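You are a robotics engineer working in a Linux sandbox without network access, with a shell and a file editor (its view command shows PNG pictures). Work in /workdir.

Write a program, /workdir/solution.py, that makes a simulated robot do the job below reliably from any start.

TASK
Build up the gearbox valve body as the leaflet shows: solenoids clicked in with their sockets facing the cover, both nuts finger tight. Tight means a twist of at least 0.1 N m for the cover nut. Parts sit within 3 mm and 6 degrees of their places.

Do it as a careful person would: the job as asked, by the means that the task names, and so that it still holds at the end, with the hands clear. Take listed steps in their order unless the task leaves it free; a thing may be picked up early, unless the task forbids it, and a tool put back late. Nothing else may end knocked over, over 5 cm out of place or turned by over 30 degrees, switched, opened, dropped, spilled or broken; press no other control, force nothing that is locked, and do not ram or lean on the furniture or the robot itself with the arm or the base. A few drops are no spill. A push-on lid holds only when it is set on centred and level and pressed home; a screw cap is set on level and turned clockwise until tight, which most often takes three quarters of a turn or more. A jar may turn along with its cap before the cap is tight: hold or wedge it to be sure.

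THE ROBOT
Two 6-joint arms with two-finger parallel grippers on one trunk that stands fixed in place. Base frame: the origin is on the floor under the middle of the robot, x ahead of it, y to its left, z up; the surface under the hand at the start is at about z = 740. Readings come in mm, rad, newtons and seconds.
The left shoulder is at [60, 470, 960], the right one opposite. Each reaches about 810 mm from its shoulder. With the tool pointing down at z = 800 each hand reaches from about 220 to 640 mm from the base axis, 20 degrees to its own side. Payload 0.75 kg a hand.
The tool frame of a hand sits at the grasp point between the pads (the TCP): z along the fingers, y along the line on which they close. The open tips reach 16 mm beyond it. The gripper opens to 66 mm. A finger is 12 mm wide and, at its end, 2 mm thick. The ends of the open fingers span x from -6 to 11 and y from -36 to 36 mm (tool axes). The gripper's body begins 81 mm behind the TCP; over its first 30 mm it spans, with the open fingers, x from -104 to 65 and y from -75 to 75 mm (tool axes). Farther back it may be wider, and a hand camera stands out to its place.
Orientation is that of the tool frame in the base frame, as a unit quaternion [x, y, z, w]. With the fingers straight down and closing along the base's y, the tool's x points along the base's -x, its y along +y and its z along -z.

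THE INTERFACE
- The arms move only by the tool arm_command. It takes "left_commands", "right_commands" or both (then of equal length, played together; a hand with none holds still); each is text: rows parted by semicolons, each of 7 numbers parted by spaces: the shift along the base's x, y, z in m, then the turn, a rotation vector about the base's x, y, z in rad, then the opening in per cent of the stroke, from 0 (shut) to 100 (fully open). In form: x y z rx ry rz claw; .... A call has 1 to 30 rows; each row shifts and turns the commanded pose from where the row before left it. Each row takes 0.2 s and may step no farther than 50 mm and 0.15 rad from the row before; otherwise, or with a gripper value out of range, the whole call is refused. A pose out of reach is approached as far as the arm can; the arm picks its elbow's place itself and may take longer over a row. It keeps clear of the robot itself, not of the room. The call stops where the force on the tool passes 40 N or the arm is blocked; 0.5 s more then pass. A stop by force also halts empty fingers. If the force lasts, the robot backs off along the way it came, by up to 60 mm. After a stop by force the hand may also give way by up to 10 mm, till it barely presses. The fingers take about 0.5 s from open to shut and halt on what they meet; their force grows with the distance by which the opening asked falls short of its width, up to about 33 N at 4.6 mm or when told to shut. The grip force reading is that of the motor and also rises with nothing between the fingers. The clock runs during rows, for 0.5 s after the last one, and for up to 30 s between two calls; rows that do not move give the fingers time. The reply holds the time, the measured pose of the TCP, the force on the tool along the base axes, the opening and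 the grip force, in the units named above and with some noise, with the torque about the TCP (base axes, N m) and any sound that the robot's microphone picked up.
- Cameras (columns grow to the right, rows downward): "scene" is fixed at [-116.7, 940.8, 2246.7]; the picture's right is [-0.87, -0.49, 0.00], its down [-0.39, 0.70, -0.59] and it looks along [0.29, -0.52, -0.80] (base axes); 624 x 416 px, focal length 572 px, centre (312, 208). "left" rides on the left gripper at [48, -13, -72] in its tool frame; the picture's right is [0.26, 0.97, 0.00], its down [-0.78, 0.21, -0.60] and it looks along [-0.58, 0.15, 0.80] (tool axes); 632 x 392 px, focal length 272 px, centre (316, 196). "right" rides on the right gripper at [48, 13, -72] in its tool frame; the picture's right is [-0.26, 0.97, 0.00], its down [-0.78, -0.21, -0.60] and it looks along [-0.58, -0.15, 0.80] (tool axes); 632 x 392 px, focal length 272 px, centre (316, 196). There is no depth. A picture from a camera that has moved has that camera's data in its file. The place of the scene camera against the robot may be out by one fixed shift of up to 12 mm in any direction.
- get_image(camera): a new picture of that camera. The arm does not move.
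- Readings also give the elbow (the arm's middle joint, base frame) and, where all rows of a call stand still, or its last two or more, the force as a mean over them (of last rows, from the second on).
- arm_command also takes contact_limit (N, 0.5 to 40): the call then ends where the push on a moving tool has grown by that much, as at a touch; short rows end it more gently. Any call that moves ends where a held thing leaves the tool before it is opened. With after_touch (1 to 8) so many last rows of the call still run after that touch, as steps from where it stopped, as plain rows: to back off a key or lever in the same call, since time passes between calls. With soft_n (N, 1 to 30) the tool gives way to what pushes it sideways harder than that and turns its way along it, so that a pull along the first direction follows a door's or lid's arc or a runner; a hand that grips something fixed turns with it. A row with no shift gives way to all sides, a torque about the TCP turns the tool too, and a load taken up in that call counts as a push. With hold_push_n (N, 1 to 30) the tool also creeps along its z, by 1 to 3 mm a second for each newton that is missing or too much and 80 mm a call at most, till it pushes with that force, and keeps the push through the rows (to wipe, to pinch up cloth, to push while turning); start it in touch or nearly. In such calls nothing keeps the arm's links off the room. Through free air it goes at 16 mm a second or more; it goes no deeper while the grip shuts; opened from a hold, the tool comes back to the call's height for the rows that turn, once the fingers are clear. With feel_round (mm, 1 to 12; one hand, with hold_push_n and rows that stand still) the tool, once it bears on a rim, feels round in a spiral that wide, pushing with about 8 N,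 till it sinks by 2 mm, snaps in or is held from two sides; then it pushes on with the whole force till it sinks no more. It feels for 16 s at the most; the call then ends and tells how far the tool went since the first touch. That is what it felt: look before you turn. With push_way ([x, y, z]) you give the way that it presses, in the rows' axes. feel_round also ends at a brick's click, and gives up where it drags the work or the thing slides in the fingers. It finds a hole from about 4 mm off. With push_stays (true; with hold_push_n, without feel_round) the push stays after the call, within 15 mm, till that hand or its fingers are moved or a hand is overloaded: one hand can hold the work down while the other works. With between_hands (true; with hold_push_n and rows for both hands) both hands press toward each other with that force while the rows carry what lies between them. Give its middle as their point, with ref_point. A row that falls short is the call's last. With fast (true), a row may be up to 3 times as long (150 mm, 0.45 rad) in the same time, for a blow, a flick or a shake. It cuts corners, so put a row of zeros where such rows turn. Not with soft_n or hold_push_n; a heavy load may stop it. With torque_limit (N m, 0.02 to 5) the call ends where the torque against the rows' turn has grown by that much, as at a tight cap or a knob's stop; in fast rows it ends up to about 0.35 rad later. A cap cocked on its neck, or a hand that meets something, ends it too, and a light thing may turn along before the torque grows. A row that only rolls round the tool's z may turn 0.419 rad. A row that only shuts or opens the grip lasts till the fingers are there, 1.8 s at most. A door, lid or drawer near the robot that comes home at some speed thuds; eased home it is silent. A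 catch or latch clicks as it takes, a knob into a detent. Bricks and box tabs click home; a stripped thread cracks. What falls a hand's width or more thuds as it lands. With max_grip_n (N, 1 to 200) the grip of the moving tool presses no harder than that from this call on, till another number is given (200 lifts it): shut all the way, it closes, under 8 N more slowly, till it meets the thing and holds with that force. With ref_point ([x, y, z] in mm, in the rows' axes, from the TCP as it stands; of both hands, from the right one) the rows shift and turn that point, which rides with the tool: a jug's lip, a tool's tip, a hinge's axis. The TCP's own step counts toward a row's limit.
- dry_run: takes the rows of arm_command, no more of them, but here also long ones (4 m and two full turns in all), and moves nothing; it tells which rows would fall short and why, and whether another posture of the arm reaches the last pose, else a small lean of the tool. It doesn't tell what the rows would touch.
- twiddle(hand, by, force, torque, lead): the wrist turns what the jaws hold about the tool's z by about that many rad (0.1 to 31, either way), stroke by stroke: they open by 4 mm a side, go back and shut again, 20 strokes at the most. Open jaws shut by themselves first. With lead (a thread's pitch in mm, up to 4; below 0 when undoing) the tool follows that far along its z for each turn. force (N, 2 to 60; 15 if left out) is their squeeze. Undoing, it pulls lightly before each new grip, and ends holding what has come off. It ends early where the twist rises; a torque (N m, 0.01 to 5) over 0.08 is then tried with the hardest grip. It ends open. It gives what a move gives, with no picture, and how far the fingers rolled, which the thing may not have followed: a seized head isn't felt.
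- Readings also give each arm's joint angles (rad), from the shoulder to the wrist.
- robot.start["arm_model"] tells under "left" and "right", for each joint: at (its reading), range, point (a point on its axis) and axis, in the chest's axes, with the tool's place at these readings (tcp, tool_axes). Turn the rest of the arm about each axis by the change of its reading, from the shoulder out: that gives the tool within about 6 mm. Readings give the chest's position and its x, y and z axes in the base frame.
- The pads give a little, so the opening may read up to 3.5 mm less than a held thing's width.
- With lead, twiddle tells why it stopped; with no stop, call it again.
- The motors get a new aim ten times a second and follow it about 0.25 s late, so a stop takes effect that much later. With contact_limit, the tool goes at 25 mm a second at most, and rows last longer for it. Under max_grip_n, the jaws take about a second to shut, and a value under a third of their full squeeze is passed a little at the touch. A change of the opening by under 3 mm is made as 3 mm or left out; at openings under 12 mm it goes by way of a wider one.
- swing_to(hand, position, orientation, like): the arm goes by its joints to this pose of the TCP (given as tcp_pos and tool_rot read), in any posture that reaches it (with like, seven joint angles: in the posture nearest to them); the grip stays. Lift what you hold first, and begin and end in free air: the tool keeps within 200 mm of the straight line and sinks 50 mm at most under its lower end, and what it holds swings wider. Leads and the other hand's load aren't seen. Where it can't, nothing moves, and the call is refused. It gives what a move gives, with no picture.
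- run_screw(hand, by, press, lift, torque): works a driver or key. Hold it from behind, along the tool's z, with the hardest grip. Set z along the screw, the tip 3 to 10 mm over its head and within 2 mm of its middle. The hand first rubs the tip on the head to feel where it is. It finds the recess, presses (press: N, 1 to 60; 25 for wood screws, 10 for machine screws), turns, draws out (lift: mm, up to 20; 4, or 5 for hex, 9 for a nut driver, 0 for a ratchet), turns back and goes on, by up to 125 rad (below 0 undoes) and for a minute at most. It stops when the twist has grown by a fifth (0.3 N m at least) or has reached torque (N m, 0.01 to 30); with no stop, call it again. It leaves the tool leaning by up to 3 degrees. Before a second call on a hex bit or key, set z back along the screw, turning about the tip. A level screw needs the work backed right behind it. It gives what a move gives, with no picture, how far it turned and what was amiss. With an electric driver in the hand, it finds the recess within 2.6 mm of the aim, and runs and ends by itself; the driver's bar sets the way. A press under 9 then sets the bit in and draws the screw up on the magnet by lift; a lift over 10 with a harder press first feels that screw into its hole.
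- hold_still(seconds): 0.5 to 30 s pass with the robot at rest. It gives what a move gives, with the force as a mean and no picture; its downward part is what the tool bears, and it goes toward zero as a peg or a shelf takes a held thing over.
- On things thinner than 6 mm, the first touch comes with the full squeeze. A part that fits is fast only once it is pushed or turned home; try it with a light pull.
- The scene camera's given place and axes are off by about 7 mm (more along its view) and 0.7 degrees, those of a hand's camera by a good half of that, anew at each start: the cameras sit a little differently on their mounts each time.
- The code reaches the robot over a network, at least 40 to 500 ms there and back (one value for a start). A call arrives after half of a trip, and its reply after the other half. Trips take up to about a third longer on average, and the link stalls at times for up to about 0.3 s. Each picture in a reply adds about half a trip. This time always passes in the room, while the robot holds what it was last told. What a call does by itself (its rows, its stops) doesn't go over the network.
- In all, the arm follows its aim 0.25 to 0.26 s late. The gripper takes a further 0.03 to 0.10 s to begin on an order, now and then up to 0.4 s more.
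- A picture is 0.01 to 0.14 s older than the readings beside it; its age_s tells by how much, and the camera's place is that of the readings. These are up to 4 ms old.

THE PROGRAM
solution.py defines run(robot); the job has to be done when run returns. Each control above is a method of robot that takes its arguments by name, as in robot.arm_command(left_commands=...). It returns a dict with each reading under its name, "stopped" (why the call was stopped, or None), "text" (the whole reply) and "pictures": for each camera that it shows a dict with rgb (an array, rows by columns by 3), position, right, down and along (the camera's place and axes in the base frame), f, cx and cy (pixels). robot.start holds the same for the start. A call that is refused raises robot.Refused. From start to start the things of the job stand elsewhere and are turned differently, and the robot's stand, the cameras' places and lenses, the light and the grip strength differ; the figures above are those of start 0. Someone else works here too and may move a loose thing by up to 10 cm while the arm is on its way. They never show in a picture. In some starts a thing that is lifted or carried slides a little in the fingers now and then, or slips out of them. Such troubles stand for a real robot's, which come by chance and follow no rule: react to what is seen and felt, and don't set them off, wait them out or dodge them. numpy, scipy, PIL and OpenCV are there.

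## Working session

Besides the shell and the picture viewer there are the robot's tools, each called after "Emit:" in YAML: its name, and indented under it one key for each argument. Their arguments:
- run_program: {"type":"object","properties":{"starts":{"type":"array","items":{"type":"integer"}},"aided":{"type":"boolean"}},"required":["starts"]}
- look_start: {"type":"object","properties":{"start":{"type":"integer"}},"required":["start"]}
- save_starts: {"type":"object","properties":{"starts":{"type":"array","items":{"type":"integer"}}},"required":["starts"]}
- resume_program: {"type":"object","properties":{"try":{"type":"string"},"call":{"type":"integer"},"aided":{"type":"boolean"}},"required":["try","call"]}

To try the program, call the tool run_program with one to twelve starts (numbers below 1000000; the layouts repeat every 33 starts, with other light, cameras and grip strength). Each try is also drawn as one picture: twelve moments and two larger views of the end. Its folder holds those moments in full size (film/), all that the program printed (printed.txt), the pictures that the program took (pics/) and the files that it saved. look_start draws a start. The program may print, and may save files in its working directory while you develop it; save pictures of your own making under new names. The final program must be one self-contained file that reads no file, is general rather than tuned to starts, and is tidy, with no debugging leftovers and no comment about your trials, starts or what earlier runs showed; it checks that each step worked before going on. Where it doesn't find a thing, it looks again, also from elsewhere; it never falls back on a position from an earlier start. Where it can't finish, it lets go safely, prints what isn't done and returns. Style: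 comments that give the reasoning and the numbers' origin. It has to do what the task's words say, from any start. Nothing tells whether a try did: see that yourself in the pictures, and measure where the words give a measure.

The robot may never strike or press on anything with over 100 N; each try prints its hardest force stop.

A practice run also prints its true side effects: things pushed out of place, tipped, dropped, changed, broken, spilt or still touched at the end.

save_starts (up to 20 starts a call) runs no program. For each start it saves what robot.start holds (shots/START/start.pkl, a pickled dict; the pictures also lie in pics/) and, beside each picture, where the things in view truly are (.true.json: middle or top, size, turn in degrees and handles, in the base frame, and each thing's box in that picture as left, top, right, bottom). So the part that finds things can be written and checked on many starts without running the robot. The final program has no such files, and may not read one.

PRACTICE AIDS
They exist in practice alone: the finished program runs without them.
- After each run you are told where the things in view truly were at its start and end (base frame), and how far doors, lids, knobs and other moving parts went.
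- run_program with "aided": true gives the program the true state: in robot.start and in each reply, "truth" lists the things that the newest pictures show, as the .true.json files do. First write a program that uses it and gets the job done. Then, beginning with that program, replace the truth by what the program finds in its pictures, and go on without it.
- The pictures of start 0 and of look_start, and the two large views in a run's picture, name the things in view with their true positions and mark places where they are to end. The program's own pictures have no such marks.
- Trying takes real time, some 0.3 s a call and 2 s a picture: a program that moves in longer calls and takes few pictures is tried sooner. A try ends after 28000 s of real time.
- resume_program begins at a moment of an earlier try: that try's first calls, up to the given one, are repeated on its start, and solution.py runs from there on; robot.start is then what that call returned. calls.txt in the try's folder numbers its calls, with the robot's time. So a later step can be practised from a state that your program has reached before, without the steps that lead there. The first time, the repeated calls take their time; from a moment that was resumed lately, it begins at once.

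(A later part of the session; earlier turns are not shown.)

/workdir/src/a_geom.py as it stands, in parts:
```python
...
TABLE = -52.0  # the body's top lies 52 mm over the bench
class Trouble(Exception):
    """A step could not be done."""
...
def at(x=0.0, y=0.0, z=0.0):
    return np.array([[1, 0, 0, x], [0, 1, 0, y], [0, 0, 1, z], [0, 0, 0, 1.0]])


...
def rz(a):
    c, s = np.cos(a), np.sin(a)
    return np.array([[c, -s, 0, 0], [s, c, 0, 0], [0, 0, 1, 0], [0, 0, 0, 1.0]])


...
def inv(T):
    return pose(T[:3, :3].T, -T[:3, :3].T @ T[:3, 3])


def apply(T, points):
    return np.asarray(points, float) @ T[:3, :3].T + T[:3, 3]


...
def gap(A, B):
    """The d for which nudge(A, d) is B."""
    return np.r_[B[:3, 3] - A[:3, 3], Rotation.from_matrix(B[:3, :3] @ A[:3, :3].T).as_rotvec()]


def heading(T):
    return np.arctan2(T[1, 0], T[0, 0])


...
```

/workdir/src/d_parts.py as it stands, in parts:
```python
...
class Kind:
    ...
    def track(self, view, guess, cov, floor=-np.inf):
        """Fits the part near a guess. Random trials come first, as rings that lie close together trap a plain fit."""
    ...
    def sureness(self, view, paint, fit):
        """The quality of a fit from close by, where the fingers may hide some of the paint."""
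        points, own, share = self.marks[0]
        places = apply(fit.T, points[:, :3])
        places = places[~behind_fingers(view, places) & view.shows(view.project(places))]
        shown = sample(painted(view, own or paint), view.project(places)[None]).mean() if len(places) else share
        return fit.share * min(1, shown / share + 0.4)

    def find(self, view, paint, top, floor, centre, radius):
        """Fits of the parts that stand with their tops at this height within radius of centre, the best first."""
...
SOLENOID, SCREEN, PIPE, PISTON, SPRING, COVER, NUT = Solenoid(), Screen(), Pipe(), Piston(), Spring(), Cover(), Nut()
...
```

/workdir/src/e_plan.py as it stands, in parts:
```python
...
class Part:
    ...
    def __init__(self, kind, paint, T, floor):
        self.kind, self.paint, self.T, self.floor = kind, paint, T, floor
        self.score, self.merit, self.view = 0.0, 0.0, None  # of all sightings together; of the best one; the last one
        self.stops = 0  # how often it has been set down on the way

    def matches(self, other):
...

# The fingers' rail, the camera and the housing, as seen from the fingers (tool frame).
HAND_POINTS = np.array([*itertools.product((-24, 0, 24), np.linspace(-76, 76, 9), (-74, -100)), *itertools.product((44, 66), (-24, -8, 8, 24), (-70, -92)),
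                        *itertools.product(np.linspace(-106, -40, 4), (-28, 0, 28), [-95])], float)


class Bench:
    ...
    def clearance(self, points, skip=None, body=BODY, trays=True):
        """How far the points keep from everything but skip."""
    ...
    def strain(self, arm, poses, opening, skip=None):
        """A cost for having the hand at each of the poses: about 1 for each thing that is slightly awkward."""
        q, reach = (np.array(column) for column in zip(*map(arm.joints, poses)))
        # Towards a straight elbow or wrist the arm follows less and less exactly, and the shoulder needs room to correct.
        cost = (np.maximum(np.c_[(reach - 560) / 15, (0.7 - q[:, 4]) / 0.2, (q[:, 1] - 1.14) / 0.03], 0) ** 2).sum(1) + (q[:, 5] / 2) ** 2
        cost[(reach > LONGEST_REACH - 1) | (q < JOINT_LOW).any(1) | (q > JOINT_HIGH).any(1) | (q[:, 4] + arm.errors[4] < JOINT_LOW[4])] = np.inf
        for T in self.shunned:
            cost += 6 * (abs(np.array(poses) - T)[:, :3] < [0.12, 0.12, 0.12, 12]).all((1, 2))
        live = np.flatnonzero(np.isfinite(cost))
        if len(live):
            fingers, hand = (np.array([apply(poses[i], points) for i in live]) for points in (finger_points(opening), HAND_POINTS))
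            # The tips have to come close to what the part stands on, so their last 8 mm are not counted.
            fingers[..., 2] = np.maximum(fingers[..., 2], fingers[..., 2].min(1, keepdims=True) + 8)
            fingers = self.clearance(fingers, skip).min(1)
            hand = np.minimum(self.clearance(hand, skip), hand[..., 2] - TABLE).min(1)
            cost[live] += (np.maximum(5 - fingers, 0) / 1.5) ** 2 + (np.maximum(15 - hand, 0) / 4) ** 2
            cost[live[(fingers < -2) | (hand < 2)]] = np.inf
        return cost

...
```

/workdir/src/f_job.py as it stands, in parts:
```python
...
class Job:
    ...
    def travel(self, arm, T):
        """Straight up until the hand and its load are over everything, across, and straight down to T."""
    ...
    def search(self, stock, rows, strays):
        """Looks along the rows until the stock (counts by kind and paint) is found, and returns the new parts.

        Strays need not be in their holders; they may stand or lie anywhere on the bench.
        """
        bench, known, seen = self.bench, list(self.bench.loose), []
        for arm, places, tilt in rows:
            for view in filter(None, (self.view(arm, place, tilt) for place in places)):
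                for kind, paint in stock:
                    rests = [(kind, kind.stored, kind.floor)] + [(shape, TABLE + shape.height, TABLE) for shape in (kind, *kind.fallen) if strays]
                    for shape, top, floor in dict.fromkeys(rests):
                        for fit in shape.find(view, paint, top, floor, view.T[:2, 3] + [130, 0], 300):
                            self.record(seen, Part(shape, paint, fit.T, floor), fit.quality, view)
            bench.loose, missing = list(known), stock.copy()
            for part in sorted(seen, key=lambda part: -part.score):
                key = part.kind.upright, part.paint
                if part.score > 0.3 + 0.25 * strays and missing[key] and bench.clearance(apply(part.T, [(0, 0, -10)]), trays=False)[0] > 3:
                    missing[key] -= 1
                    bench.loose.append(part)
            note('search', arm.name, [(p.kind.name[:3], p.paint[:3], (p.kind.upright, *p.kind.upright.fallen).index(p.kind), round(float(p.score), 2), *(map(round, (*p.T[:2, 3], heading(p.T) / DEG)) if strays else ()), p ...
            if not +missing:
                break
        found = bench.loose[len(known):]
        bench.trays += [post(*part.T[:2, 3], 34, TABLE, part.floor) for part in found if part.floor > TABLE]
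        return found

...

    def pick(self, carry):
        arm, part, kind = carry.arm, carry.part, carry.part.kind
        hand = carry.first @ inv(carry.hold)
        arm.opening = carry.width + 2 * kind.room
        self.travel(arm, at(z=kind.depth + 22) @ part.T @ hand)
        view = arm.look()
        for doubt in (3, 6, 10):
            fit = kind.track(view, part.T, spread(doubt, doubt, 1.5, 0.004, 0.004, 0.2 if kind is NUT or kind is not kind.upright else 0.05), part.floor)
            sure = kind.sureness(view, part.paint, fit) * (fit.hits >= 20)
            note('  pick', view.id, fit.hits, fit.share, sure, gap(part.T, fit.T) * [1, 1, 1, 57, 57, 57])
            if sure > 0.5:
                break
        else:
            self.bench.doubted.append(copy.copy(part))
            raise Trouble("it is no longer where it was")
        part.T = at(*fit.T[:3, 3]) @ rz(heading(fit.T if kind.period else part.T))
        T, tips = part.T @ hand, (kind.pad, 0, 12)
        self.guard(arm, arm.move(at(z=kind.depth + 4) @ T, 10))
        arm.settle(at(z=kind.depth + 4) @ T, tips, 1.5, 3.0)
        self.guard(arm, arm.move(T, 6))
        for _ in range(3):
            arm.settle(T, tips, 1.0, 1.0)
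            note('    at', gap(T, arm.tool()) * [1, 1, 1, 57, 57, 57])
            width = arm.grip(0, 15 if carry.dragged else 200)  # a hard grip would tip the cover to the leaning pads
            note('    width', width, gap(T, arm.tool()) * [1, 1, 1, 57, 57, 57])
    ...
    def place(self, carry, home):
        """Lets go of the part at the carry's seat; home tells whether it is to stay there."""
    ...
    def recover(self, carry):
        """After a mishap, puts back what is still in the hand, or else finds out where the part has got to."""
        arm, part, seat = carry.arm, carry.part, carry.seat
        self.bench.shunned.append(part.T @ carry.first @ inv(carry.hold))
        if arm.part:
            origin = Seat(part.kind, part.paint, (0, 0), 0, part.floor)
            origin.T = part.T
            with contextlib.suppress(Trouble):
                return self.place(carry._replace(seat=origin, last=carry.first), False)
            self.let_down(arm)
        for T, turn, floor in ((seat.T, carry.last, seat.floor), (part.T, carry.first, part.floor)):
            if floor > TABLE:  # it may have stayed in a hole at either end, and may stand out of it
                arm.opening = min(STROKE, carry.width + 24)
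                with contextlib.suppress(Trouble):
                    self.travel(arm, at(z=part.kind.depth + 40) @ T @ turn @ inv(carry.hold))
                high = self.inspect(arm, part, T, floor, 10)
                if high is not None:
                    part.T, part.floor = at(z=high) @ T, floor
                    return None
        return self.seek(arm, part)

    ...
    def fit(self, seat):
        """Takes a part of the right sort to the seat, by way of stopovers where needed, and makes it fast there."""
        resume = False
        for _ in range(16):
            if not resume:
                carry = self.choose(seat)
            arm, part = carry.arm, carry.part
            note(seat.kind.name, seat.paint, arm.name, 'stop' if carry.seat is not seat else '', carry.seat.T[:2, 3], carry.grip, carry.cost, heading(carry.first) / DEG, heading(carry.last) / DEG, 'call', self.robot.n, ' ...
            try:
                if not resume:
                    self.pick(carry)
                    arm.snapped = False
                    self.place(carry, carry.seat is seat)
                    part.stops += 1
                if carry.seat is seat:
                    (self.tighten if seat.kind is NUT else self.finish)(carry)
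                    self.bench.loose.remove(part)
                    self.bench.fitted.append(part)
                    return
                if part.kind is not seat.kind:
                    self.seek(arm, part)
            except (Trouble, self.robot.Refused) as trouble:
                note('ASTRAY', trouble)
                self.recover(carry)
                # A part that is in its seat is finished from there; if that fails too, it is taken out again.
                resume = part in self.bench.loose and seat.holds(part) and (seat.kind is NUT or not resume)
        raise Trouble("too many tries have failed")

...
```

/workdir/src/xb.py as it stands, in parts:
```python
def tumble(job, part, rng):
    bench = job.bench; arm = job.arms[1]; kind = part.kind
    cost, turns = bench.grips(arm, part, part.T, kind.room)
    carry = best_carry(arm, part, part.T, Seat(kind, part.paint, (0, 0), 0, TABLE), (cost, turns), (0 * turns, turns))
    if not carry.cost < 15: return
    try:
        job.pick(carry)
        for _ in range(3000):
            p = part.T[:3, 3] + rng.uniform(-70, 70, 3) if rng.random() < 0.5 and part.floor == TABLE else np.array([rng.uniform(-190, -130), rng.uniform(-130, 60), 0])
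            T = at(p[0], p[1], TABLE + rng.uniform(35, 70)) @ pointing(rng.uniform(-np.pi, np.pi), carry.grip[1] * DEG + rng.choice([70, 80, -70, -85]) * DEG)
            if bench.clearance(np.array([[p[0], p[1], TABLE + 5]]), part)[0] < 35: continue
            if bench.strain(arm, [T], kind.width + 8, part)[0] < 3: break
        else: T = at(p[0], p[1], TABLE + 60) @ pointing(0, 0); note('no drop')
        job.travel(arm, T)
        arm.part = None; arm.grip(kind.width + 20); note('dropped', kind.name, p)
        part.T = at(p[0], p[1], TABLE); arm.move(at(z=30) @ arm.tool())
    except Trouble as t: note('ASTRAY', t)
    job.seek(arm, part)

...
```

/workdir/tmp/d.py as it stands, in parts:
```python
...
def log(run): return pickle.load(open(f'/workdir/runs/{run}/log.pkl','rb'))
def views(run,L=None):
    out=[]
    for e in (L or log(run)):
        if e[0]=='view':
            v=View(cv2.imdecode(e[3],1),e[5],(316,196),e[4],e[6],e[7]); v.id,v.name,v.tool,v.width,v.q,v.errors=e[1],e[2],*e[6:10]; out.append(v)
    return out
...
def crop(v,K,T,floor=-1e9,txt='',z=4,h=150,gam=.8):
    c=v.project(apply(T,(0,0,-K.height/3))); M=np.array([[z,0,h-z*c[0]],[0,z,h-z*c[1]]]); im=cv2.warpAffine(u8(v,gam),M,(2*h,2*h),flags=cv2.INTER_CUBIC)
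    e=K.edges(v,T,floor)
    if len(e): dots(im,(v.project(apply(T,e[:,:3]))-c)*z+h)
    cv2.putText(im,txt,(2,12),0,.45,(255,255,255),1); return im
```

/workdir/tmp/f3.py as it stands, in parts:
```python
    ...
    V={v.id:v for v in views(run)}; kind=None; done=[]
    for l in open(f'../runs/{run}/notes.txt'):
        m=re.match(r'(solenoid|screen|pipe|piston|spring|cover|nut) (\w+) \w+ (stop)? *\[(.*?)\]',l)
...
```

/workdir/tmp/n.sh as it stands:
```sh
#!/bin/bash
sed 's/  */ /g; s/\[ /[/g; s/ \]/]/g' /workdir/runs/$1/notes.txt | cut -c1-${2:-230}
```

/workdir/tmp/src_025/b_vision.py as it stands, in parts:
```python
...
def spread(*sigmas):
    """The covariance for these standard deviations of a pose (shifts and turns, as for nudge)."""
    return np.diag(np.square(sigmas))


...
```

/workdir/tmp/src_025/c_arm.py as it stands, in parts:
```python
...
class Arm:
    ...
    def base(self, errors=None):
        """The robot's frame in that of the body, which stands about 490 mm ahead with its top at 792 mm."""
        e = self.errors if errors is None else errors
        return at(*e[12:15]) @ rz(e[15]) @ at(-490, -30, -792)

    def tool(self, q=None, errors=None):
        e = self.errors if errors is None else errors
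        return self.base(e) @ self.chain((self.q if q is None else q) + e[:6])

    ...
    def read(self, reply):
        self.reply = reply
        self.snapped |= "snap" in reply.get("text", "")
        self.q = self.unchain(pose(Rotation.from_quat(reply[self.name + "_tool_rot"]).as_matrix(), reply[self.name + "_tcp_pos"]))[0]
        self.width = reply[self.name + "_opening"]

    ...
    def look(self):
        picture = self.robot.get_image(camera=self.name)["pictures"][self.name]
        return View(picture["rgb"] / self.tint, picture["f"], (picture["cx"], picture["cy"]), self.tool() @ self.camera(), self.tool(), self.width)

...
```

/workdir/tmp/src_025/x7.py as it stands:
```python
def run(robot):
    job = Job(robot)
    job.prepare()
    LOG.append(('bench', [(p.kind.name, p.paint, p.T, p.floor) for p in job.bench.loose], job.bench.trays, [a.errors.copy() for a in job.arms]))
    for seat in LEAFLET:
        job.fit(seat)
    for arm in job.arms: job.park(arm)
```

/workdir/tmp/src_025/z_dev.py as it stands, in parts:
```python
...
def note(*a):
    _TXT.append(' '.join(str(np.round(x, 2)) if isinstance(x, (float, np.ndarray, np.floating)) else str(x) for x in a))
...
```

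```bash
cd /workdir; for s in 6 13; do echo == $s; tmp/n.sh 028_start$s 200 | grep -v "^ \(at\|width\|slide\|body\|hold\|over\|inside\|foot\|down\|press\) " | grep -v "meet the rob" | head -70; done
```

```text
== 6
left 8 [0. 6.54 -5.3 -0.22 34.28 -38.95 -5.35 -1.73 -1.11 4.78 0.3 -0.09 4.05 -51.01 1.92 3.47]
search left [('sol', 'ora', 0, 0.54, True), ('sol', 'blu', 0, 0.89, True), ('sol', 'gre', 0, 1.24, True), ('sol', 'yel', 0, 0.84, True), ('sol', 'yel', 0, 0.83, True), ('sol', 'blu', 0, 0.5, True), ('
right 8 [-0. 1.66 -6.9 58.71 21.94 22.21 -3.67 -0.79 4.37 -3.7 -4.74 -2.35 9.66 -59.44 0.38 -13.62]
search right [('scr', 'bla', 0, 1.01, True), ('pip', 'bra', 0, 1.2, True), ('spr', 'red', 0, 0.49, True), ('spr', 'whi', 0, 0.84, True), ('scr', 'bla', 0, 0.57, True), ('pis', 'gre', 0, 1.86, True), (
 pick 62 80 0.88 0.88 [-0.08 -0.39 0.91 -0. -0.02 0.01]
ASTRAY the hand was stopped on its way
search right [('pis', 'gre', 0, 0.99, 70, -189, 0, False), ('pis', 'gre', 0, 0.61, 144, -196, 0, False)] 1
search right [('pis', 'gre', 0, 2.84, 68, -189, 0, False), ('pis', 'gre', 0, 2.01, 144, -196, 0, False), ('pis', 'gre', 1, 0.6, 69, -189, 0, False), ('pis', 'gre', 2, 0.38, 66, -196, 24, False)] 1
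search right [('pis', 'gre', 0, 2.84, 68, -189, 0, False), ('pis', 'gre', 0, 2.6, 144, -196, 0, False), ('pis', 'gre', 1, 0.6, 69, -189, 0, False), ('pis', 'gre', 2, 0.38, 66, -196, 24, False)] 1
search right [('pis', 'gre', 0, 3.47, 68, -189, 0, False), ('pis', 'gre', 0, 3.84, 144, -196, 0, False), ('pis', 'gre', 1, 0.6, 69, -189, 0, False), ('pis', 'gre', 2, 0.38, 66, -196, 24, False), ('pis
search right [('pis', 'gre', 0, 5.23, 68, -189, 0, False), ('pis', 'gre', 0, 5.57, 142, -197, 0, False), ('pis', 'gre', 1, 1.33, 69, -190, 0, False), ('pis', 'gre', 2, 0.38, 66, -196, 24, False), ('pi
piston grey left stop [-170.91 69.76] [40. 240. -40. 100.01] 14.88 0.0 0.0 call 118 turnover
 pick 122 50 0.7 0.7 [0.28 0.22 -0.81 -0.02 0.01 -5.33]
 set down [-1.07 -0.35 0.09 -0.14 0.17 0.]
search left [('pis', 'gre', 2, 0.3, -164, 74, 60, False)] 1
search left [('pis', 'gre', 2, 0.91, -164, 75, 61, True), ('pis', 'gre', 0, 0.21, -166, 75, 0, False), ('pis', 'gre', 1, 0.28, -163, 74, 0, False)] 0
piston grey left stop [-165. 105.51] [35. 270. -40. 14.95] 2.41 0.0 0.0 call 149 turnover
 pick 152 75 0.82 0.82 [0.95 -0.1 -0.09 0.01 -0.01 -1.54]
 set down [0.57 -0.66 1.25 -0.14 -0.1 -0.14]
search left [('pis', 'gre', 0, 1.6, -166, 111, 0, True), ('pis', 'gre', 1, 1.24, -165, 112, 0, False)] 0
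piston grey left [-34.2 75.1] [0. 0. 0. 0.] 1.82 -45.0 -45.0 call 172 
 pick 174 82 0.9 0.9 [0.09 1.18 -0.15 0.01 0.06 0.06]
 misfit 193 61 0.88 0.88 [-0.59 0.15 4.32 -0.13 -0.38 0.22] 0.56
 tamp 4.32 25 0.0 0.0
 misfit 204 65 0.97 0.97 [-0.45 0.15 -0.05 -0.12 0.03 0.09] 0.63
 pick 207 100 0.97 0.97 [-0.51 -0.62 -0.24 0.04 -0.11 0.06]
dropped piston [-132.1 -32.42 0.]
search right [('pis', 'gre', 2, 0.6, -136, -31, -92, True), ('pis', 'gre', 0, 0.59, 66, -191, 0, False)] 0
piston grey right stop [-177.21 -112.95] [30. 150. -40. 20.01] 2.53 0.0 0.0 call 229 turnover
 pick 231 89 0.86 0.86 [1.17 -0.46 -0.33 -0.05 -0. -1.61]
ASTRAY the hand was stopped on its way
 set down [1. 1.48 -0.23 0.2 -0.01 -0.15]
piston grey right stop [-176.25 -113.5] [20. 150. -40. 30.] 3.87 0.0 0.0 call 248 turnover
 pick 250 85 0.82 0.82 [1.01 0.94 0.05 -0.06 0. 0.12]
ASTRAY the hand was stopped on its way
 set down [0.01 -0.01 -0.14 -0.04 0.07 -0.03]
piston grey left stop [-179.1 -120.] [-20. 0. 50. 20.] 3.86 0.0 0.0 call 266 turnover
 pick 270 55 0.6 0.6 [1.79 1.44 0.26 -0.01 -0. 0.29]
 set down [-1.38 -0.42 -1.52 -0. 0.33 -0.07]
search left [('pis', 'gre', 0, 1.61, -172, -121, 0, True), ('pis', 'gre', 1, 1.29, -170, -121, 0, False), ('pis', 'gre', 0, 0.38, 66, -191, 0, False), ('pis', 'gre', 1, 0.33, 70, -192, 0, False), ('pi
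piston grey left [-34.2 35.1] [0. 5. 0. 0.] 1.84 -60.0 -45.0 call 303 
 pick 305 86 0.95 0.95 [0.83 0.96 -0.65 0.01 0.04 0.06]
 misfit 322 62 0.9 0.9 [-0.39 0.45 5.98 -0.02 -0.02 -0.05] 0.54
 tamp 5.98 25 0.0 0.0
 misfit 332 67 1.0 1.0 [-0.29 0.31 0.13 0.01 -0.08 0.03] 0.62
 pick 335 92 0.95 0.95 [-0.89 -0.51 0.13 0.02 -0.07 0.06]
ASTRAY the hand was stopped on its way
 #344 t=640.5 arm_command None ['heard: thud']
search right [] 1
search right [] 1
search right [] 1
search right [] 1
search right [('pis', 'gre', 1, 0.53, -179, 8, 0, False)] 1
search right [('pis', 'gre', 1, 0.53, -179, 8, 0, False)] 1
search right [('pis', 'gre', 2, 0.45, -98, -319, 95, False), ('pis', 'gre', 1, 0.53, -179, 8, 0, False)] 1
search right [('pis', 'gre', 2, 0.45, -98, -319, 95, False), ('pis', 'gre', 1, 0.85, -179, 8, 0, True), ('pis', 'gre', 2, 0.28, -19, -127, -96, False)] 0
piston grey right stop [-175.23 -114.09] [40. 150. -40. 100.01] 14.76 0.0 0.0 call 428 turnover
 pick 431 54 0.74 0.74 [-0.3 -0.31 -1.1 -0.04 -0. 5.76]
ASTRAY the hand was stopped on its way
 set down [-0.02 2.19 0.23 0.46 0.1 -0.26]
piston grey right stop [-175.04 -114.2] [35. 150. -40. 105.] 14.84 0.0 0.0 call 447 turnover
 pick 450 48 0.68 0.68 [-0.46 3.85 -0.5 0.01 -0.02 -3.9]
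ASTRAY the hand was stopped on its way
 set down [1.99 1.71 0.44 0.27 -0.19 -0.11]
piston grey left stop [-159.2 -29.96] [-40. 240. 35. 105.] 14.9 0.0 0.0 call 469 turnover
 pick 474 0 0.0 0.0 [0. 0. 0. 0. -0. -0.]
 pick 474 0 0.0 0.0 [0. 0. 0. 0. 0. 0.]
 pick 474 0 0.0 0.0 [0. 0. 0. 0. -0. -0.]
ASTRAY it is no longer where it was
search left [('pis', 'gre', 0, 0.67, -143, -55, 0, False), ('pis', 'gre', 1, 1.2, -142, -56, 0, True)] 0
== 13
left 8 [0. 4.4 1.67 3.32 11.33 -31.64 1.31 1.15 0.11 4.1 3.13 -0.65 1.64 -50.24 2.84 -0.84]
search left [('sol', 'blu', 0, 0.64, True), ('sol', 'yel', 0, 1.5, True), ('sol', 'yel', 0, 1.59, True), ('sol', 'ora', 0, 0.54, True), ('sol', 'blu', 0, 0.99, True), ('sol', 'gre', 0, 1.61, True), ('
right 8 [-0. -2.46 1.18 -8.07 -30.56 5.75 -1.68 -6.05 -0.76 -3.83 2.71 0.73 -8.53 -47.47 -0.74 3.24]
search right [('scr', 'bla', 0, 1.06, True), ('scr', 'bla', 0, 1.11, True), ('pip', 'bra', 0, 1.32, True), ('pip', 'bra', 0, 0.21, False), ('spr', 'red', 0, 0.62, True), ('spr', 'whi', 0, 1.37, True),
 pick 62 100 0.95 0.95 [1.55 0.7 -0.45 0.06 -0.08 0.18]
ASTRAY the hand was stopped on its way
 #72 t=135.4 arm_command None ['heard: thud']
search right [('pis', 'gre', 0, 0.61, 71, -231, 0, False), ('pis', 'gre', 0, 1.22, 118, -393, 0, False), ('pis', 'gre', 1, 0.55, 72, -231, 0, False), ('pis', 'gre', 2, 0.21, 114, -392, 45, False)] 1
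search right [('pis', 'gre', 0, 1.2, 71, -231, 0, False), ('pis', 'gre', 0, 2.02, 118, -393, 0, False), ('pis', 'gre', 1, 0.74, 72, -231, 0, False), ('pis', 'gre', 2, 0.21, 114, -392, 45, False), ('pi
search right [('pis', 'gre', 0, 1.77, 71, -231, 0, False), ('pis', 'gre', 0, 3.22, 118, -393, 0, False), ('pis', 'gre', 1, 0.92, 72, -231, 0, False), ('pis', 'gre', 2, 0.21, 114, -392, 45, False), ('p
search right [('pis', 'gre', 0, 2.91, 71, -231, 0, False), ('pis', 'gre', 0, 4.87, 118, -393, 0, False), ('pis', 'gre', 1, 1.25, 72, -231, 0, False), ('pis', 'gre', 2, 0.21, 114, -392, 45, False), ('p
search right [('pis', 'gre', 0, 4.52, 71, -231, 0, False), ('pis', 'gre', 0, 6.03, 118, -393, 0, False), ('pis', 'gre', 1, 1.96, 72, -231, 0, False), ('pis', 'gre', 2, 0.45, 114, -391, 38, False), ('p
piston grey left [-34.2 75.1] [0. 0. 0. 0.] 1.78 -75.0 -45.0 call 119 
 pick 123 81 0.89 0.89 [0.36 2.29 0.45 -0.01 0.01 -0.02]
 misfit 165 61 0.88 0.88 [-0.81 0.22 6.66 -0.04 -0.5 0.09] 0.56
 tamp 6.66 25 0.0 0.0
 misfit 176 67 1.0 1.0 [-0.07 -0.1 0.36 0.04 0.07 -0.03] 0.59
 pick 179 88 0.95 0.95 [0.33 -0.09 -0.13 0.01 -0.02 -0.]
dropped piston [58.05 -402.25 -12.13]
search right [('pis', 'gre', 0, 0.75, 72, -232, 0, False), ('pis', 'gre', 2, 1.63, 54, -400, -93, True)] 0
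piston grey right stop [-177.55 32.75] [-40. 30. 35. 14.98] 1.77 0.0 0.0 call 198 turnover
 pick 200 90 0.74 0.74 [2.21 2.56 -0.58 0.03 -0.01 1.04]
 set down [2.23 0.68 -0.96 0.24 -0.07 -0.13]
search right [('pis', 'gre', 0, 0.96, -166, 40, 0, True), ('pis', 'gre', 2, 0.21, -7, -155, -121, False)] 0
piston grey left [-34.2 35.1] [0. 0. 0. 0.] 1.78 -60.0 -45.0 call 221 
 pick 224 88 0.95 0.95 [0.77 0.49 0.6 -0.02 -0.01 0.02]
 misfit 289 64 0.93 0.93 [-0.78 0.82 6.67 -0.42 -0.46 -0.01] 0.54
 tamp 6.67 25 0.0 0.0
 misfit 299 63 0.94 0.94 [-0.09 0.57 -0.62 0.06 -0.12 -0.04] 0.57
 pick 302 94 0.97 0.97 [0.61 0.17 -0.2 0.04 -0.06 0.31]
dropped piston [14.84 -237.93 17.65]
search right [('pis', 'gre', 2, 0.9, 12, -238, -72, True)] 0
piston grey right stop [-177.55 32.75] [-40. 30. 35. 14.91] 1.82 0.0 0.0 call 322 turnover
 pick 324 95 0.79 0.79 [0.74 2.73 -0.51 0.03 0. 0.82]
 set down [-0.33 0.39 -1.31 0.02 0.07 0.09]
search right [('pis', 'gre', 0, 1.0, -172, 38, 0, True)] 0
piston grey left [-34.2 -4.9] [0. 0. 0. 0.] 1.82 -60.0 -45.0 call 342 
 pick 345 87 0.94 0.94 [0.65 0.41 0.45 -0.01 -0.01 0.07]
 misfit 369 58 0.84 0.84 [0.06 0.08 6.34 0.12 0.04 -0.37] 0.57
 tamp 6.34 25 0.06 5.0
 misfit 380 65 0.97 0.97 [-0.03 0.3 0.31 0.05 0.06 -0.06] 0.58
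cpu 48.4
```

```bash
cd /workdir; tmp/n.sh 028_start13 170 | awk '/call 221/,/misfit 289/' | head -90
```

```text
piston grey left [-34.2 35.1] [0. 0. 0. 0.] 1.78 -60.0 -45.0 call 221 
 pick 224 88 0.95 0.95 [0.77 0.49 0.6 -0.02 -0.01 0.02]
 at [0.59 0.07 -0.55 -0.12 -0.05 0.12]
 width 28.7 [0.99 -1.83 0.34 -0.17 -0.15 0.12]
 body 195 0.96 [-0.24 0.12 0.03 -0.04 0.01 -0.]
 hold 231 67 0.73 [-1.12 -0.11 -0.95 0.03 0.97 -0.02] 80 0.87 [-0.99 -0.18 -1.37 0.03 2.17 -0.18]
 over 0 [0.44 -0.6 1.87 0. -0.16 -0.04] 530.47
 inside [-0.36 0.51 -1.8 0.13 0.15 -0.04] [-4.4 4.5 12.7]
 hold 240 81 0.87 [0.18 0.05 -0.4 0.04 -0.35 0.01] 80 0.86 [0.28 0.04 -0.58 0.05 -0.57 0.03]
 foot [-0.56 0.38 -1.69] -2.1
 body 193 0.96 [-0.03 0.11 0.04 -0.02 -0.02 0.07]
 hold 242 83 0.9 [0.09 -0.03 -0.19 0.04 -0.25 0.] 84 0.91 [-0.45 0.17 0.76 0.02 -2.56 -0.22]
 over 0 [0.21 0.08 -0.12 0.13 0.09 0.19] 532.78
 inside [-0.35 0.44 -1.53 0.06 0.23 -0.06] [-4.2 2.7 14.4]
 hold 248 79 0.86 [0.42 0. -0.39 0. -0.47 -0.03] 81 0.88 [0.56 -0.03 -0.56 0.01 -0.87 -0.14]
 foot [-0.43 0.46 -2.04] -2.44
 body 194 0.97 [-0.42 -0.1 0.03 -0.04 0.05 0.02]
 hold 250 81 0.88 [0.11 -0. -0.14 0.01 -0.4 0.02] 80 0.87 [0.16 -0.01 -0.18 0.02 -0.66 0.06]
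 over 1.2 [0.23 -0.06 -0.4 0.02 -0.12 -0.2] 535.83
 inside [-0.95 -0.68 -1.88 -0.14 0.07 0.05] [-5. 3.9 16.4]
 hold 258 62 0.67 [0.88 -0.11 -0.42 0.01 -0.1 -0.01] 71 0.76 [1.33 -0.19 -1.5 0.02 -0.31 0.4]
 foot [-1.23 0.99 -1.68] -2.08
 body 193 0.96 [-0.02 0.1 -0.04 0.05 0.04 -0.01]
 hold 260 68 0.74 [-0.37 0.13 0.07 -0.03 -1.21 -0.02] 72 0.81 [-0.26 0.09 0.3 0.02 -3.27 0.2]
 over 1.2 [0.16 -0.19 -1.03 -0.01 -0.06 -0.18] 540.54
 inside [1.32 -0.79 -0.05 -0.28 -0.44 -0.39] [-1.3 1.6 16.]
 hold 264 65 0.71 [-0.02 0.05 -0. -0.03 -0.73 -0.04] 69 0.78 [0.23 -0.01 -0.02 0.02 -2.16 -0.18]
 foot [0.62 -1.26 -0.1] -0.05
 body 193 0.96 [-0.13 0.06 -0.03 0.06 -0.01 -0.05]
 hold 266 70 0.79 [0.13 -0.03 0.06 -0. -0.74 -0.01] 69 0.78 [0.14 -0.03 0.13 0.01 -1.24 -0.13]
 over 1.2 [-0.47 -0.5 -0.45 -0.1 -0.01 0.02] 547.65
 inside [0.61 -1.26 0.05 -0.51 -0.09 -0.23] [-6.1 5.6 12.8]
 hold 269 70 0.79 [0.02 0. -0.05 0.01 -0.32 -0.04] 68 0.76 [0.07 -0.01 -0.05 0.02 -0.67 -0.11]
 foot [1.5 -2.48 0.04] 0.05
 body 188 0.92 [-0.2 -0.18 0.06 0. 0. -0.02]
 hold 271 73 0.82 [0. 0. 0.02 0.02 -0.16 -0.01] 73 0.82 [-0. -0. 0.04 0.02 -0.27 0.07]
 over 0 [-0.43 1.02 -1.5 0.17 0.03 -0.04] 548.15
 inside [-0.64 0.55 -6.4 -0.07 0.37 -0.07] [-1.3 0.5 7.5]
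 hold 282 63 0.71 [-0.05 0.02 0.05 0.01 -0.24 -0.01] 72 0.81 [-0.26 0.08 0.43 -0.02 -0.96 -0.18]
 foot [-0.68 0.44 -6.43] -6.4
 down [-0.59 0.54 0.77 -0.24 0.2 -0.06] [-1.3 0.5 7.5]
 press 5.0 [-0.8 0.74 -1.13 -0.09 0.26 0.09] [-2.3 2.1 8.4] 28.3
 press 10.0 [-0.7 0.74 -1.23 -0.09 0.26 0.09] [-5. 5.5 14.9] 28.3
 press 15.0 [-0.6 0.64 -1.23 -0.09 0.26 0.09] [-1.4 0.6 19.9] 28.3
 body 225 1.0 [-0.44 0.37 -0.44 0.05 0.1 -0.01]
 misfit 289 64 0.93 0.93 [-0.78 0.82 6.67 -0.42 -0.46 -0.01] 0.54
```

```bash
cd /workdir; python3 - <<'E'
import glob,re,collections
C=collections.defaultdict(list)
for f in sorted(glob.glob('runs/02[3458]_*/notes.txt')):
    cur=None
    for l in open(f):
        m=re.match(r'(solenoid|screen|pipe|piston|spring|cover|nut) ',l)
        if m: cur=[m.group(1),0,f]; C[m.group(1)].append(cur)
        elif l.strip().startswith('over') and cur: cur[1]+=1
for k,v in C.items(): print(k,sorted(collections.Counter(c[1] for c in v).items()))
E
```

```text
solenoid [(0, 1), (1, 106), (2, 26), (3, 6), (4, 1), (7, 1)]
screen [(1, 25), (2, 7), (3, 1), (4, 3), (6, 2)]
pipe [(1, 15), (2, 2), (4, 1), (5, 1)]
piston [(0, 81), (1, 55), (2, 3), (3, 2), (4, 2), (6, 2), (8, 1)]
spring [(0, 33), (1, 48)]
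cover [(0, 8), (1, 15), (2, 1)]
nut [(0, 35), (1, 27), (2, 2)]
```

```bash
cd /workdir/tmp; cat > k2.py <<'E'
from d import *
import re
ims=[]
for run in ('028_start1','028_start2','028_start6','028_start13'):
    L=log(run); V={v.id:v for v in views(run,L)}
    txt=open(f'../runs/{run}/notes.txt').read().split('\n')
    last=None
    for l in txt:
        if l.startswith('piston'): last=l
        m=re.match(r'\s+pick (\d+) (\d+) ([\d.]+)',l)
        if m and int(m.group(2))>0:
            v=V[int(m.group(1))]
            # where: under the tool
            c=apply(v.tool,(4,0,11+35/abs(v.tool[2,2])))
            res=[]
            for K in (PISTON,PISTON.fallen[0]):
                best=None
                ax=v.tool[:3,2]
                for f in K.find(v,'grey',TABLE+24,TABLE,v.tool[:2,3],40)[:1]: best=f
                res.append(best)
            T=next((f.T for f in res if f),None)
            if T is None: print(run,v.id,'none',last[-10:] if last else ''); continue
            out=[]
            for K in (PISTON,PISTON.fallen[0]):
                f=K.track(v,at(*T[:2,3],TABLE+24),spread(3,3,1.5,.004,.004,.05),TABLE)
                out+=[f.hits,round(f.share,2),round(K.sureness(v,'grey',f),2),round(f.hits*(2-1/max(f.share,.01)))]
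                ims.append(crop(v,K,f.T,TABLE,f'{run[9:]} {v.id} {f.hits} {f.share:.2f}',z=1.6,h=75))
            print(run,v.id,out,last[-10:] if last else '')
cv2.imwrite('o.png',np.vstack([np.hstack((ims+[0*ims[0]]*10)[i:i+10]) for i in range(0,len(ims),10)])[...,::-1])
E
OMP_NUM_THREADS=1 python3 k2.py
```

```text
028_start1 74 [85, np.float64(0.91), np.float64(0.91), 77, 39, np.float64(0.53), np.float64(0.53), 5] 
028_start1 170 [30, np.float64(0.32), np.float64(0.32), -34, 47, np.float64(0.64), np.float64(0.64), 21]   turnover
028_start1 188 [35, np.float64(0.34), np.float64(0.34), -33, 51, np.float64(0.72), np.float64(0.72), 31]   turnover
028_start1 206 [27, np.float64(0.25), np.float64(0.25), -53, 53, np.float64(0.71), np.float64(0.71), 31]   turnover
028_start1 234 [27, np.float64(0.39), np.float64(0.39), -15, 36, np.float64(0.92), np.float64(0.92), 33]   turnover
028_start1 257 [20, np.float64(0.29), np.float64(0.22), -29, 10, np.float64(0.26), np.float64(0.26), -19]   turnover
028_start1 284 [85, np.float64(0.91), np.float64(0.91), 77, 44, np.float64(0.7), np.float64(0.7), 25] call 282  
028_start1 359 [95, np.float64(0.92), np.float64(0.92), 87, 41, np.float64(0.49), np.float64(0.49), -1] call 282  
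028_start1 424 [81, np.float64(0.87), np.float64(0.87), 69, 36, np.float64(0.51), np.float64(0.51), 1] call 420  
028_start1 463 [87, np.float64(0.92), np.float64(0.92), 79, 39, np.float64(0.51), np.float64(0.51), 2] call 420  
028_start1 484 [48, np.float64(0.46), np.float64(0.32), -9, 21, np.float64(0.29), np.float64(0.28), -31]   turnover
028_start1 505 [27, np.float64(0.36), np.float64(0.31), -21, 17, np.float64(0.38), np.float64(0.38), -11]   turnover
028_start1 527 [83, np.float64(0.89), np.float64(0.89), 73, 42, np.float64(0.59), np.float64(0.59), 13] call 523  
028_start2 62 [83, np.float64(0.91), np.float64(0.91), 75, 40, np.float64(0.59), np.float64(0.59), 12] 
028_start2 261 [99, np.float64(0.97), np.float64(0.97), 96, 47, np.float64(0.63), np.float64(0.63), 19]   turnover
028_start2 281 none   turnover
028_start2 281 none   turnover
028_start2 292 [83, np.float64(0.89), np.float64(0.89), 73, 40, np.float64(0.56), np.float64(0.56), 9] call 290  
028_start2 327 [92, np.float64(0.95), np.float64(0.95), 87, 48, np.float64(0.63), np.float64(0.63), 20] call 290  
028_start2 366 [45, np.float64(0.44), np.float64(0.29), -13, 19, np.float64(0.26), np.float64(0.25), -35]   turnover
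028_start2 384 [24, np.float64(0.32), np.float64(0.32), -27, 23, np.float64(0.49), np.float64(0.49), -1]   turnover
028_start2 405 [88, np.float64(0.95), np.float64(0.95), 83, 42, np.float64(0.59), np.float64(0.59), 13] call 401  
028_start2 441 [83, np.float64(0.91), np.float64(0.91), 75, 39, np.float64(0.57), np.float64(0.57), 10] call 401  
028_start2 463 [44, np.float64(0.44), np.float64(0.39), -13, 23, np.float64(0.32), np.float64(0.32), -26]   turnover
028_start2 485 [27, np.float64(0.39), np.float64(0.38), -15, 20, np.float64(0.43), np.float64(0.43), -7]   turnover
028_start2 512 [93, np.float64(0.98), np.float64(0.98), 91, 44, np.float64(0.58), np.float64(0.58), 12] call 508  
028_start6 62 [80, np.float64(0.88), np.float64(0.88), 69, 41, np.float64(0.6), np.float64(0.6), 14] 
028_start6 122 [39, np.float64(0.45), np.float64(0.45), -9, 49, np.float64(0.67), np.float64(0.67), 25]   turnover
028_start6 152 [35, np.float64(0.34), np.float64(0.33), -34, 19, np.float64(0.26), np.float64(0.26), -35]   turnover
028_start6 174 [82, np.float64(0.9), np.float64(0.9), 73, 45, np.float64(0.66), np.float64(0.66), 22] call 172  
028_start6 207 [99, np.float64(0.96), np.float64(0.96), 95, 52, np.float64(0.63), np.float64(0.63), 21] call 172  
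028_start6 231 [43, np.float64(0.42), np.float64(0.33), -17, 25, np.float64(0.36), np.float64(0.32), -20]   turnover
028_start6 250 [46, np.float64(0.46), np.float64(0.39), -9, 26, np.float64(0.38), np.float64(0.38), -17]   turnover
028_start6 270 [19, np.float64(0.28), np.float64(0.23), -31, 6, np.float64(0.15), np.float64(0.15), -27]   turnover
028_start6 305 [86, np.float64(0.95), np.float64(0.95), 81, 39, np.float64(0.56), np.float64(0.56), 8] call 303  
028_start6 335 [92, np.float64(0.95), np.float64(0.95), 87, 51, np.float64(0.65), np.float64(0.65), 24] call 303  
028_start6 431 [43, np.float64(0.48), np.float64(0.48), -4, 56, np.float64(0.75), np.float64(0.75), 37]   turnover
028_start6 450 [44, np.float64(0.43), np.float64(0.43), -15, 50, np.float64(0.7), np.float64(0.7), 29]   turnover
028_start6 485 [45, np.float64(0.44), np.float64(0.44), -12, 58, np.float64(0.77), np.float64(0.77), 41]   turnover
028_start6 507 [44, np.float64(0.56), np.float64(0.56), 10, 36, np.float64(0.65), np.float64(0.65), 17]   turnover
028_start6 541 [26, np.float64(0.38), np.float64(0.29), -17, 11, np.float64(0.24), np.float64(0.24), -23]   turnover
028_start6 566 [87, np.float64(0.94), np.float64(0.94), 81, 40, np.float64(0.55), np.float64(0.55), 7] call 564  
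028_start13 62 [101, np.float64(0.96), np.float64(0.96), 97, 49, np.float64(0.58), np.float64(0.58), 13] 
028_start13 123 [82, np.float64(0.9), np.float64(0.9), 73, 34, np.float64(0.5), np.float64(0.5), 0] call 119  
028_start13 179 [89, np.float64(0.96), np.float64(0.96), 85, 43, np.float64(0.59), np.float64(0.59), 13] call 119  
028_start13 200 [28, np.float64(0.41), np.float64(0.3), -13, 15, np.float64(0.38), np.float64(0.38), -9]   turnover
028_start13 224 [88, np.float64(0.95), np.float64(0.95), 83, 45, np.float64(0.63), np.float64(0.63), 19] call 221  
028_start13 302 [94, np.float64(0.97), np.float64(0.97), 91, 47, np.float64(0.62), np.float64(0.62), 18] call 221  
028_start13 324 [31, np.float64(0.45), np.float64(0.4), -7, 15, np.float64(0.38), np.float64(0.38), -9]   turnover
028_start13 345 [87, np.float64(0.94), np.float64(0.94), 81, 47, np.float64(0.66), np.float64(0.66), 23] call 342  
```

```bash
cd /workdir/src; python3 - <<'E'
import re
p='e_plan.py'; s=open(p).read()
s=s.replace('''# The fingers' rail, the camera and the housing, as seen from the fingers (tool frame).
HAND_POINTS = np.array([*itertools.product((-24, 0, 24), np.linspace(-76, 76, 9), (-74, -100)), *itertools.product((44, 66), (-24, -8, 8, 24), (-70, -92)),
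                        *itertools.product(np.linspace(-106, -40, 4), (-28, 0, 28), [-95])], float)
''','''# The fingers' rail, the camera, the housing and the wrist, as seen from the fingers (tool frame).
HAND_POINTS = np.array([*itertools.product((-24, 0, 24), np.linspace(-76, 76, 9), (-74, -100)), *itertools.product((44, 66), (-24, -8, 8, 24), (-70, -92)),
                        *itertools.product(np.linspace(-106, -40, 4), (-28, 0, 28), [-95]), *itertools.product((-35, 35), (-35, 35), (-150, -200))], float)
STAND = (200, 880)  # the robot keeps its hands out of what lies behind this x and below this z (probed with dry_run)
''')
s=s.replace('''            hand = np.minimum(self.clearance(hand, skip), hand[..., 2] - TABLE).min(1)
''','''            stand = (apply(inv(arm.base()), hand)[..., ::2] - STAND).max(-1)
            hand = np.min([self.clearance(hand, skip), hand[..., 2] - TABLE, stand], (0, 2))
''')
s=s.replace('''        self.stops = 0  # how often it has been set down on the way
''','''        self.stops, self.stray = 0, False  # how often it has been set down on the way; whether it may have fallen
''')
open(p,'w').write(s)
p='f_job.py'; s=open(p).read()
s=s.replace('''                    missing[key] -= 1
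                    bench.loose.append(part)
''','''                    missing[key] -= 1
                    part.stray = strays
                    bench.loose.append(part)
''')
old=s[s.index('    def pick(self, carry):'):s.index('        T, tips = part.T @ hand, (kind.pad, 0, 12)')]
new='''    def approach(self, carry):
        """Takes a close look at the part from over its place. Returns False where it proves to be the other way up."""
        arm, part, kind = carry.arm, carry.part, carry.part.kind
        arm.opening = carry.width + 2 * kind.room
        self.travel(arm, at(z=kind.depth + 22) @ part.T @ carry.first @ inv(carry.hold))
        view = arm.look()
        shapes = [kind] + [shape for shape in (kind.upright, *kind.upright.fallen) if part.stray and shape is not kind and shape.height == kind.height]
        for doubt in (3, 6, 10):
            cov = spread(doubt, doubt, 1.5, 0.004, 0.004, 0.2 if kind is NUT or kind is not kind.upright else 0.05)
            fits = [shape.track(view, part.T, cov, part.floor) for shape in shapes]
            sure = [shape.sureness(view, part.paint, fit) * (fit.hits >= 20) - 0.08 * (shape is not kind) for shape, fit in zip(shapes, fits)]
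            part.kind, fit = shapes[np.argmax(sure)], fits[np.argmax(sure)]
            note('  pick', view.id, fit.hits, fit.share, np.array(sure), gap(part.T, fit.T) * [1, 1, 1, 57, 57, 57])
            if max(sure) > 0.5:
                part.T = at(*fit.T[:3, 3]) @ rz(heading(fit.T if kind.period else part.T))
                return part.kind is kind
        part.kind = kind
        self.bench.doubted.append(copy.copy(part))
        raise Trouble("it is no longer where it was")

    def pick(self, carry):
        arm, part, kind = carry.arm, carry.part, carry.part.kind
        hand = carry.first @ inv(carry.hold)
'''
s=s.replace(old,new)
s=s.replace('''        hand = carry.first @ inv(carry.hold)
        T, tips = part.T @ hand, (kind.pad, 0, 12)
''','''        T, tips = part.T @ carry.first @ inv(carry.hold), (kind.pad, 0, 12)
''')
s=s.replace('''                if not resume:
                    self.pick(carry)
''','''                if not resume:
                    if not self.approach(carry):
                        continue
                    self.pick(carry)
''')
s=s.replace('''        self.bench.shunned.append(part.T @ carry.first @ inv(carry.hold))
        if arm.part:
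''','''        self.bench.shunned.append(part.T @ carry.first @ inv(carry.hold))
        if arm.part:
            self.bench.shunned.append(seat.T @ carry.last @ inv(carry.hold))
''')
open(p,'w').write(s)
p='xb.py'; s=open(p).read()
s=s.replace("        job.pick(carry)\n","        job.approach(carry); job.pick(carry)\n")
open(p,'w').write(s)
E
python3 - <<'E'
import glob
for f in sorted(glob.glob('/workdir/src/[a-h]_*.py')): exec(open(f).read())
for K in (PISTON,NUT,SPRING,SCREEN): print(K.name,K.height,[(f.height,f.period) for f in K.fallen])
E
cd ..; tmp/build.sh x7.py
```

```text
piston 24.0 [(np.float64(24.0), 0.0), (np.float64(30.0), 6.283185307179586)]
nut 13.0 [(np.float64(13.0), 0.0), (np.float64(17.0), 6.283185307179586)]
spring 32.0 [(np.float64(18.0), 6.283185307179586)]
screen 40.0 [(np.float64(14.0), 6.283185307179586)]
```

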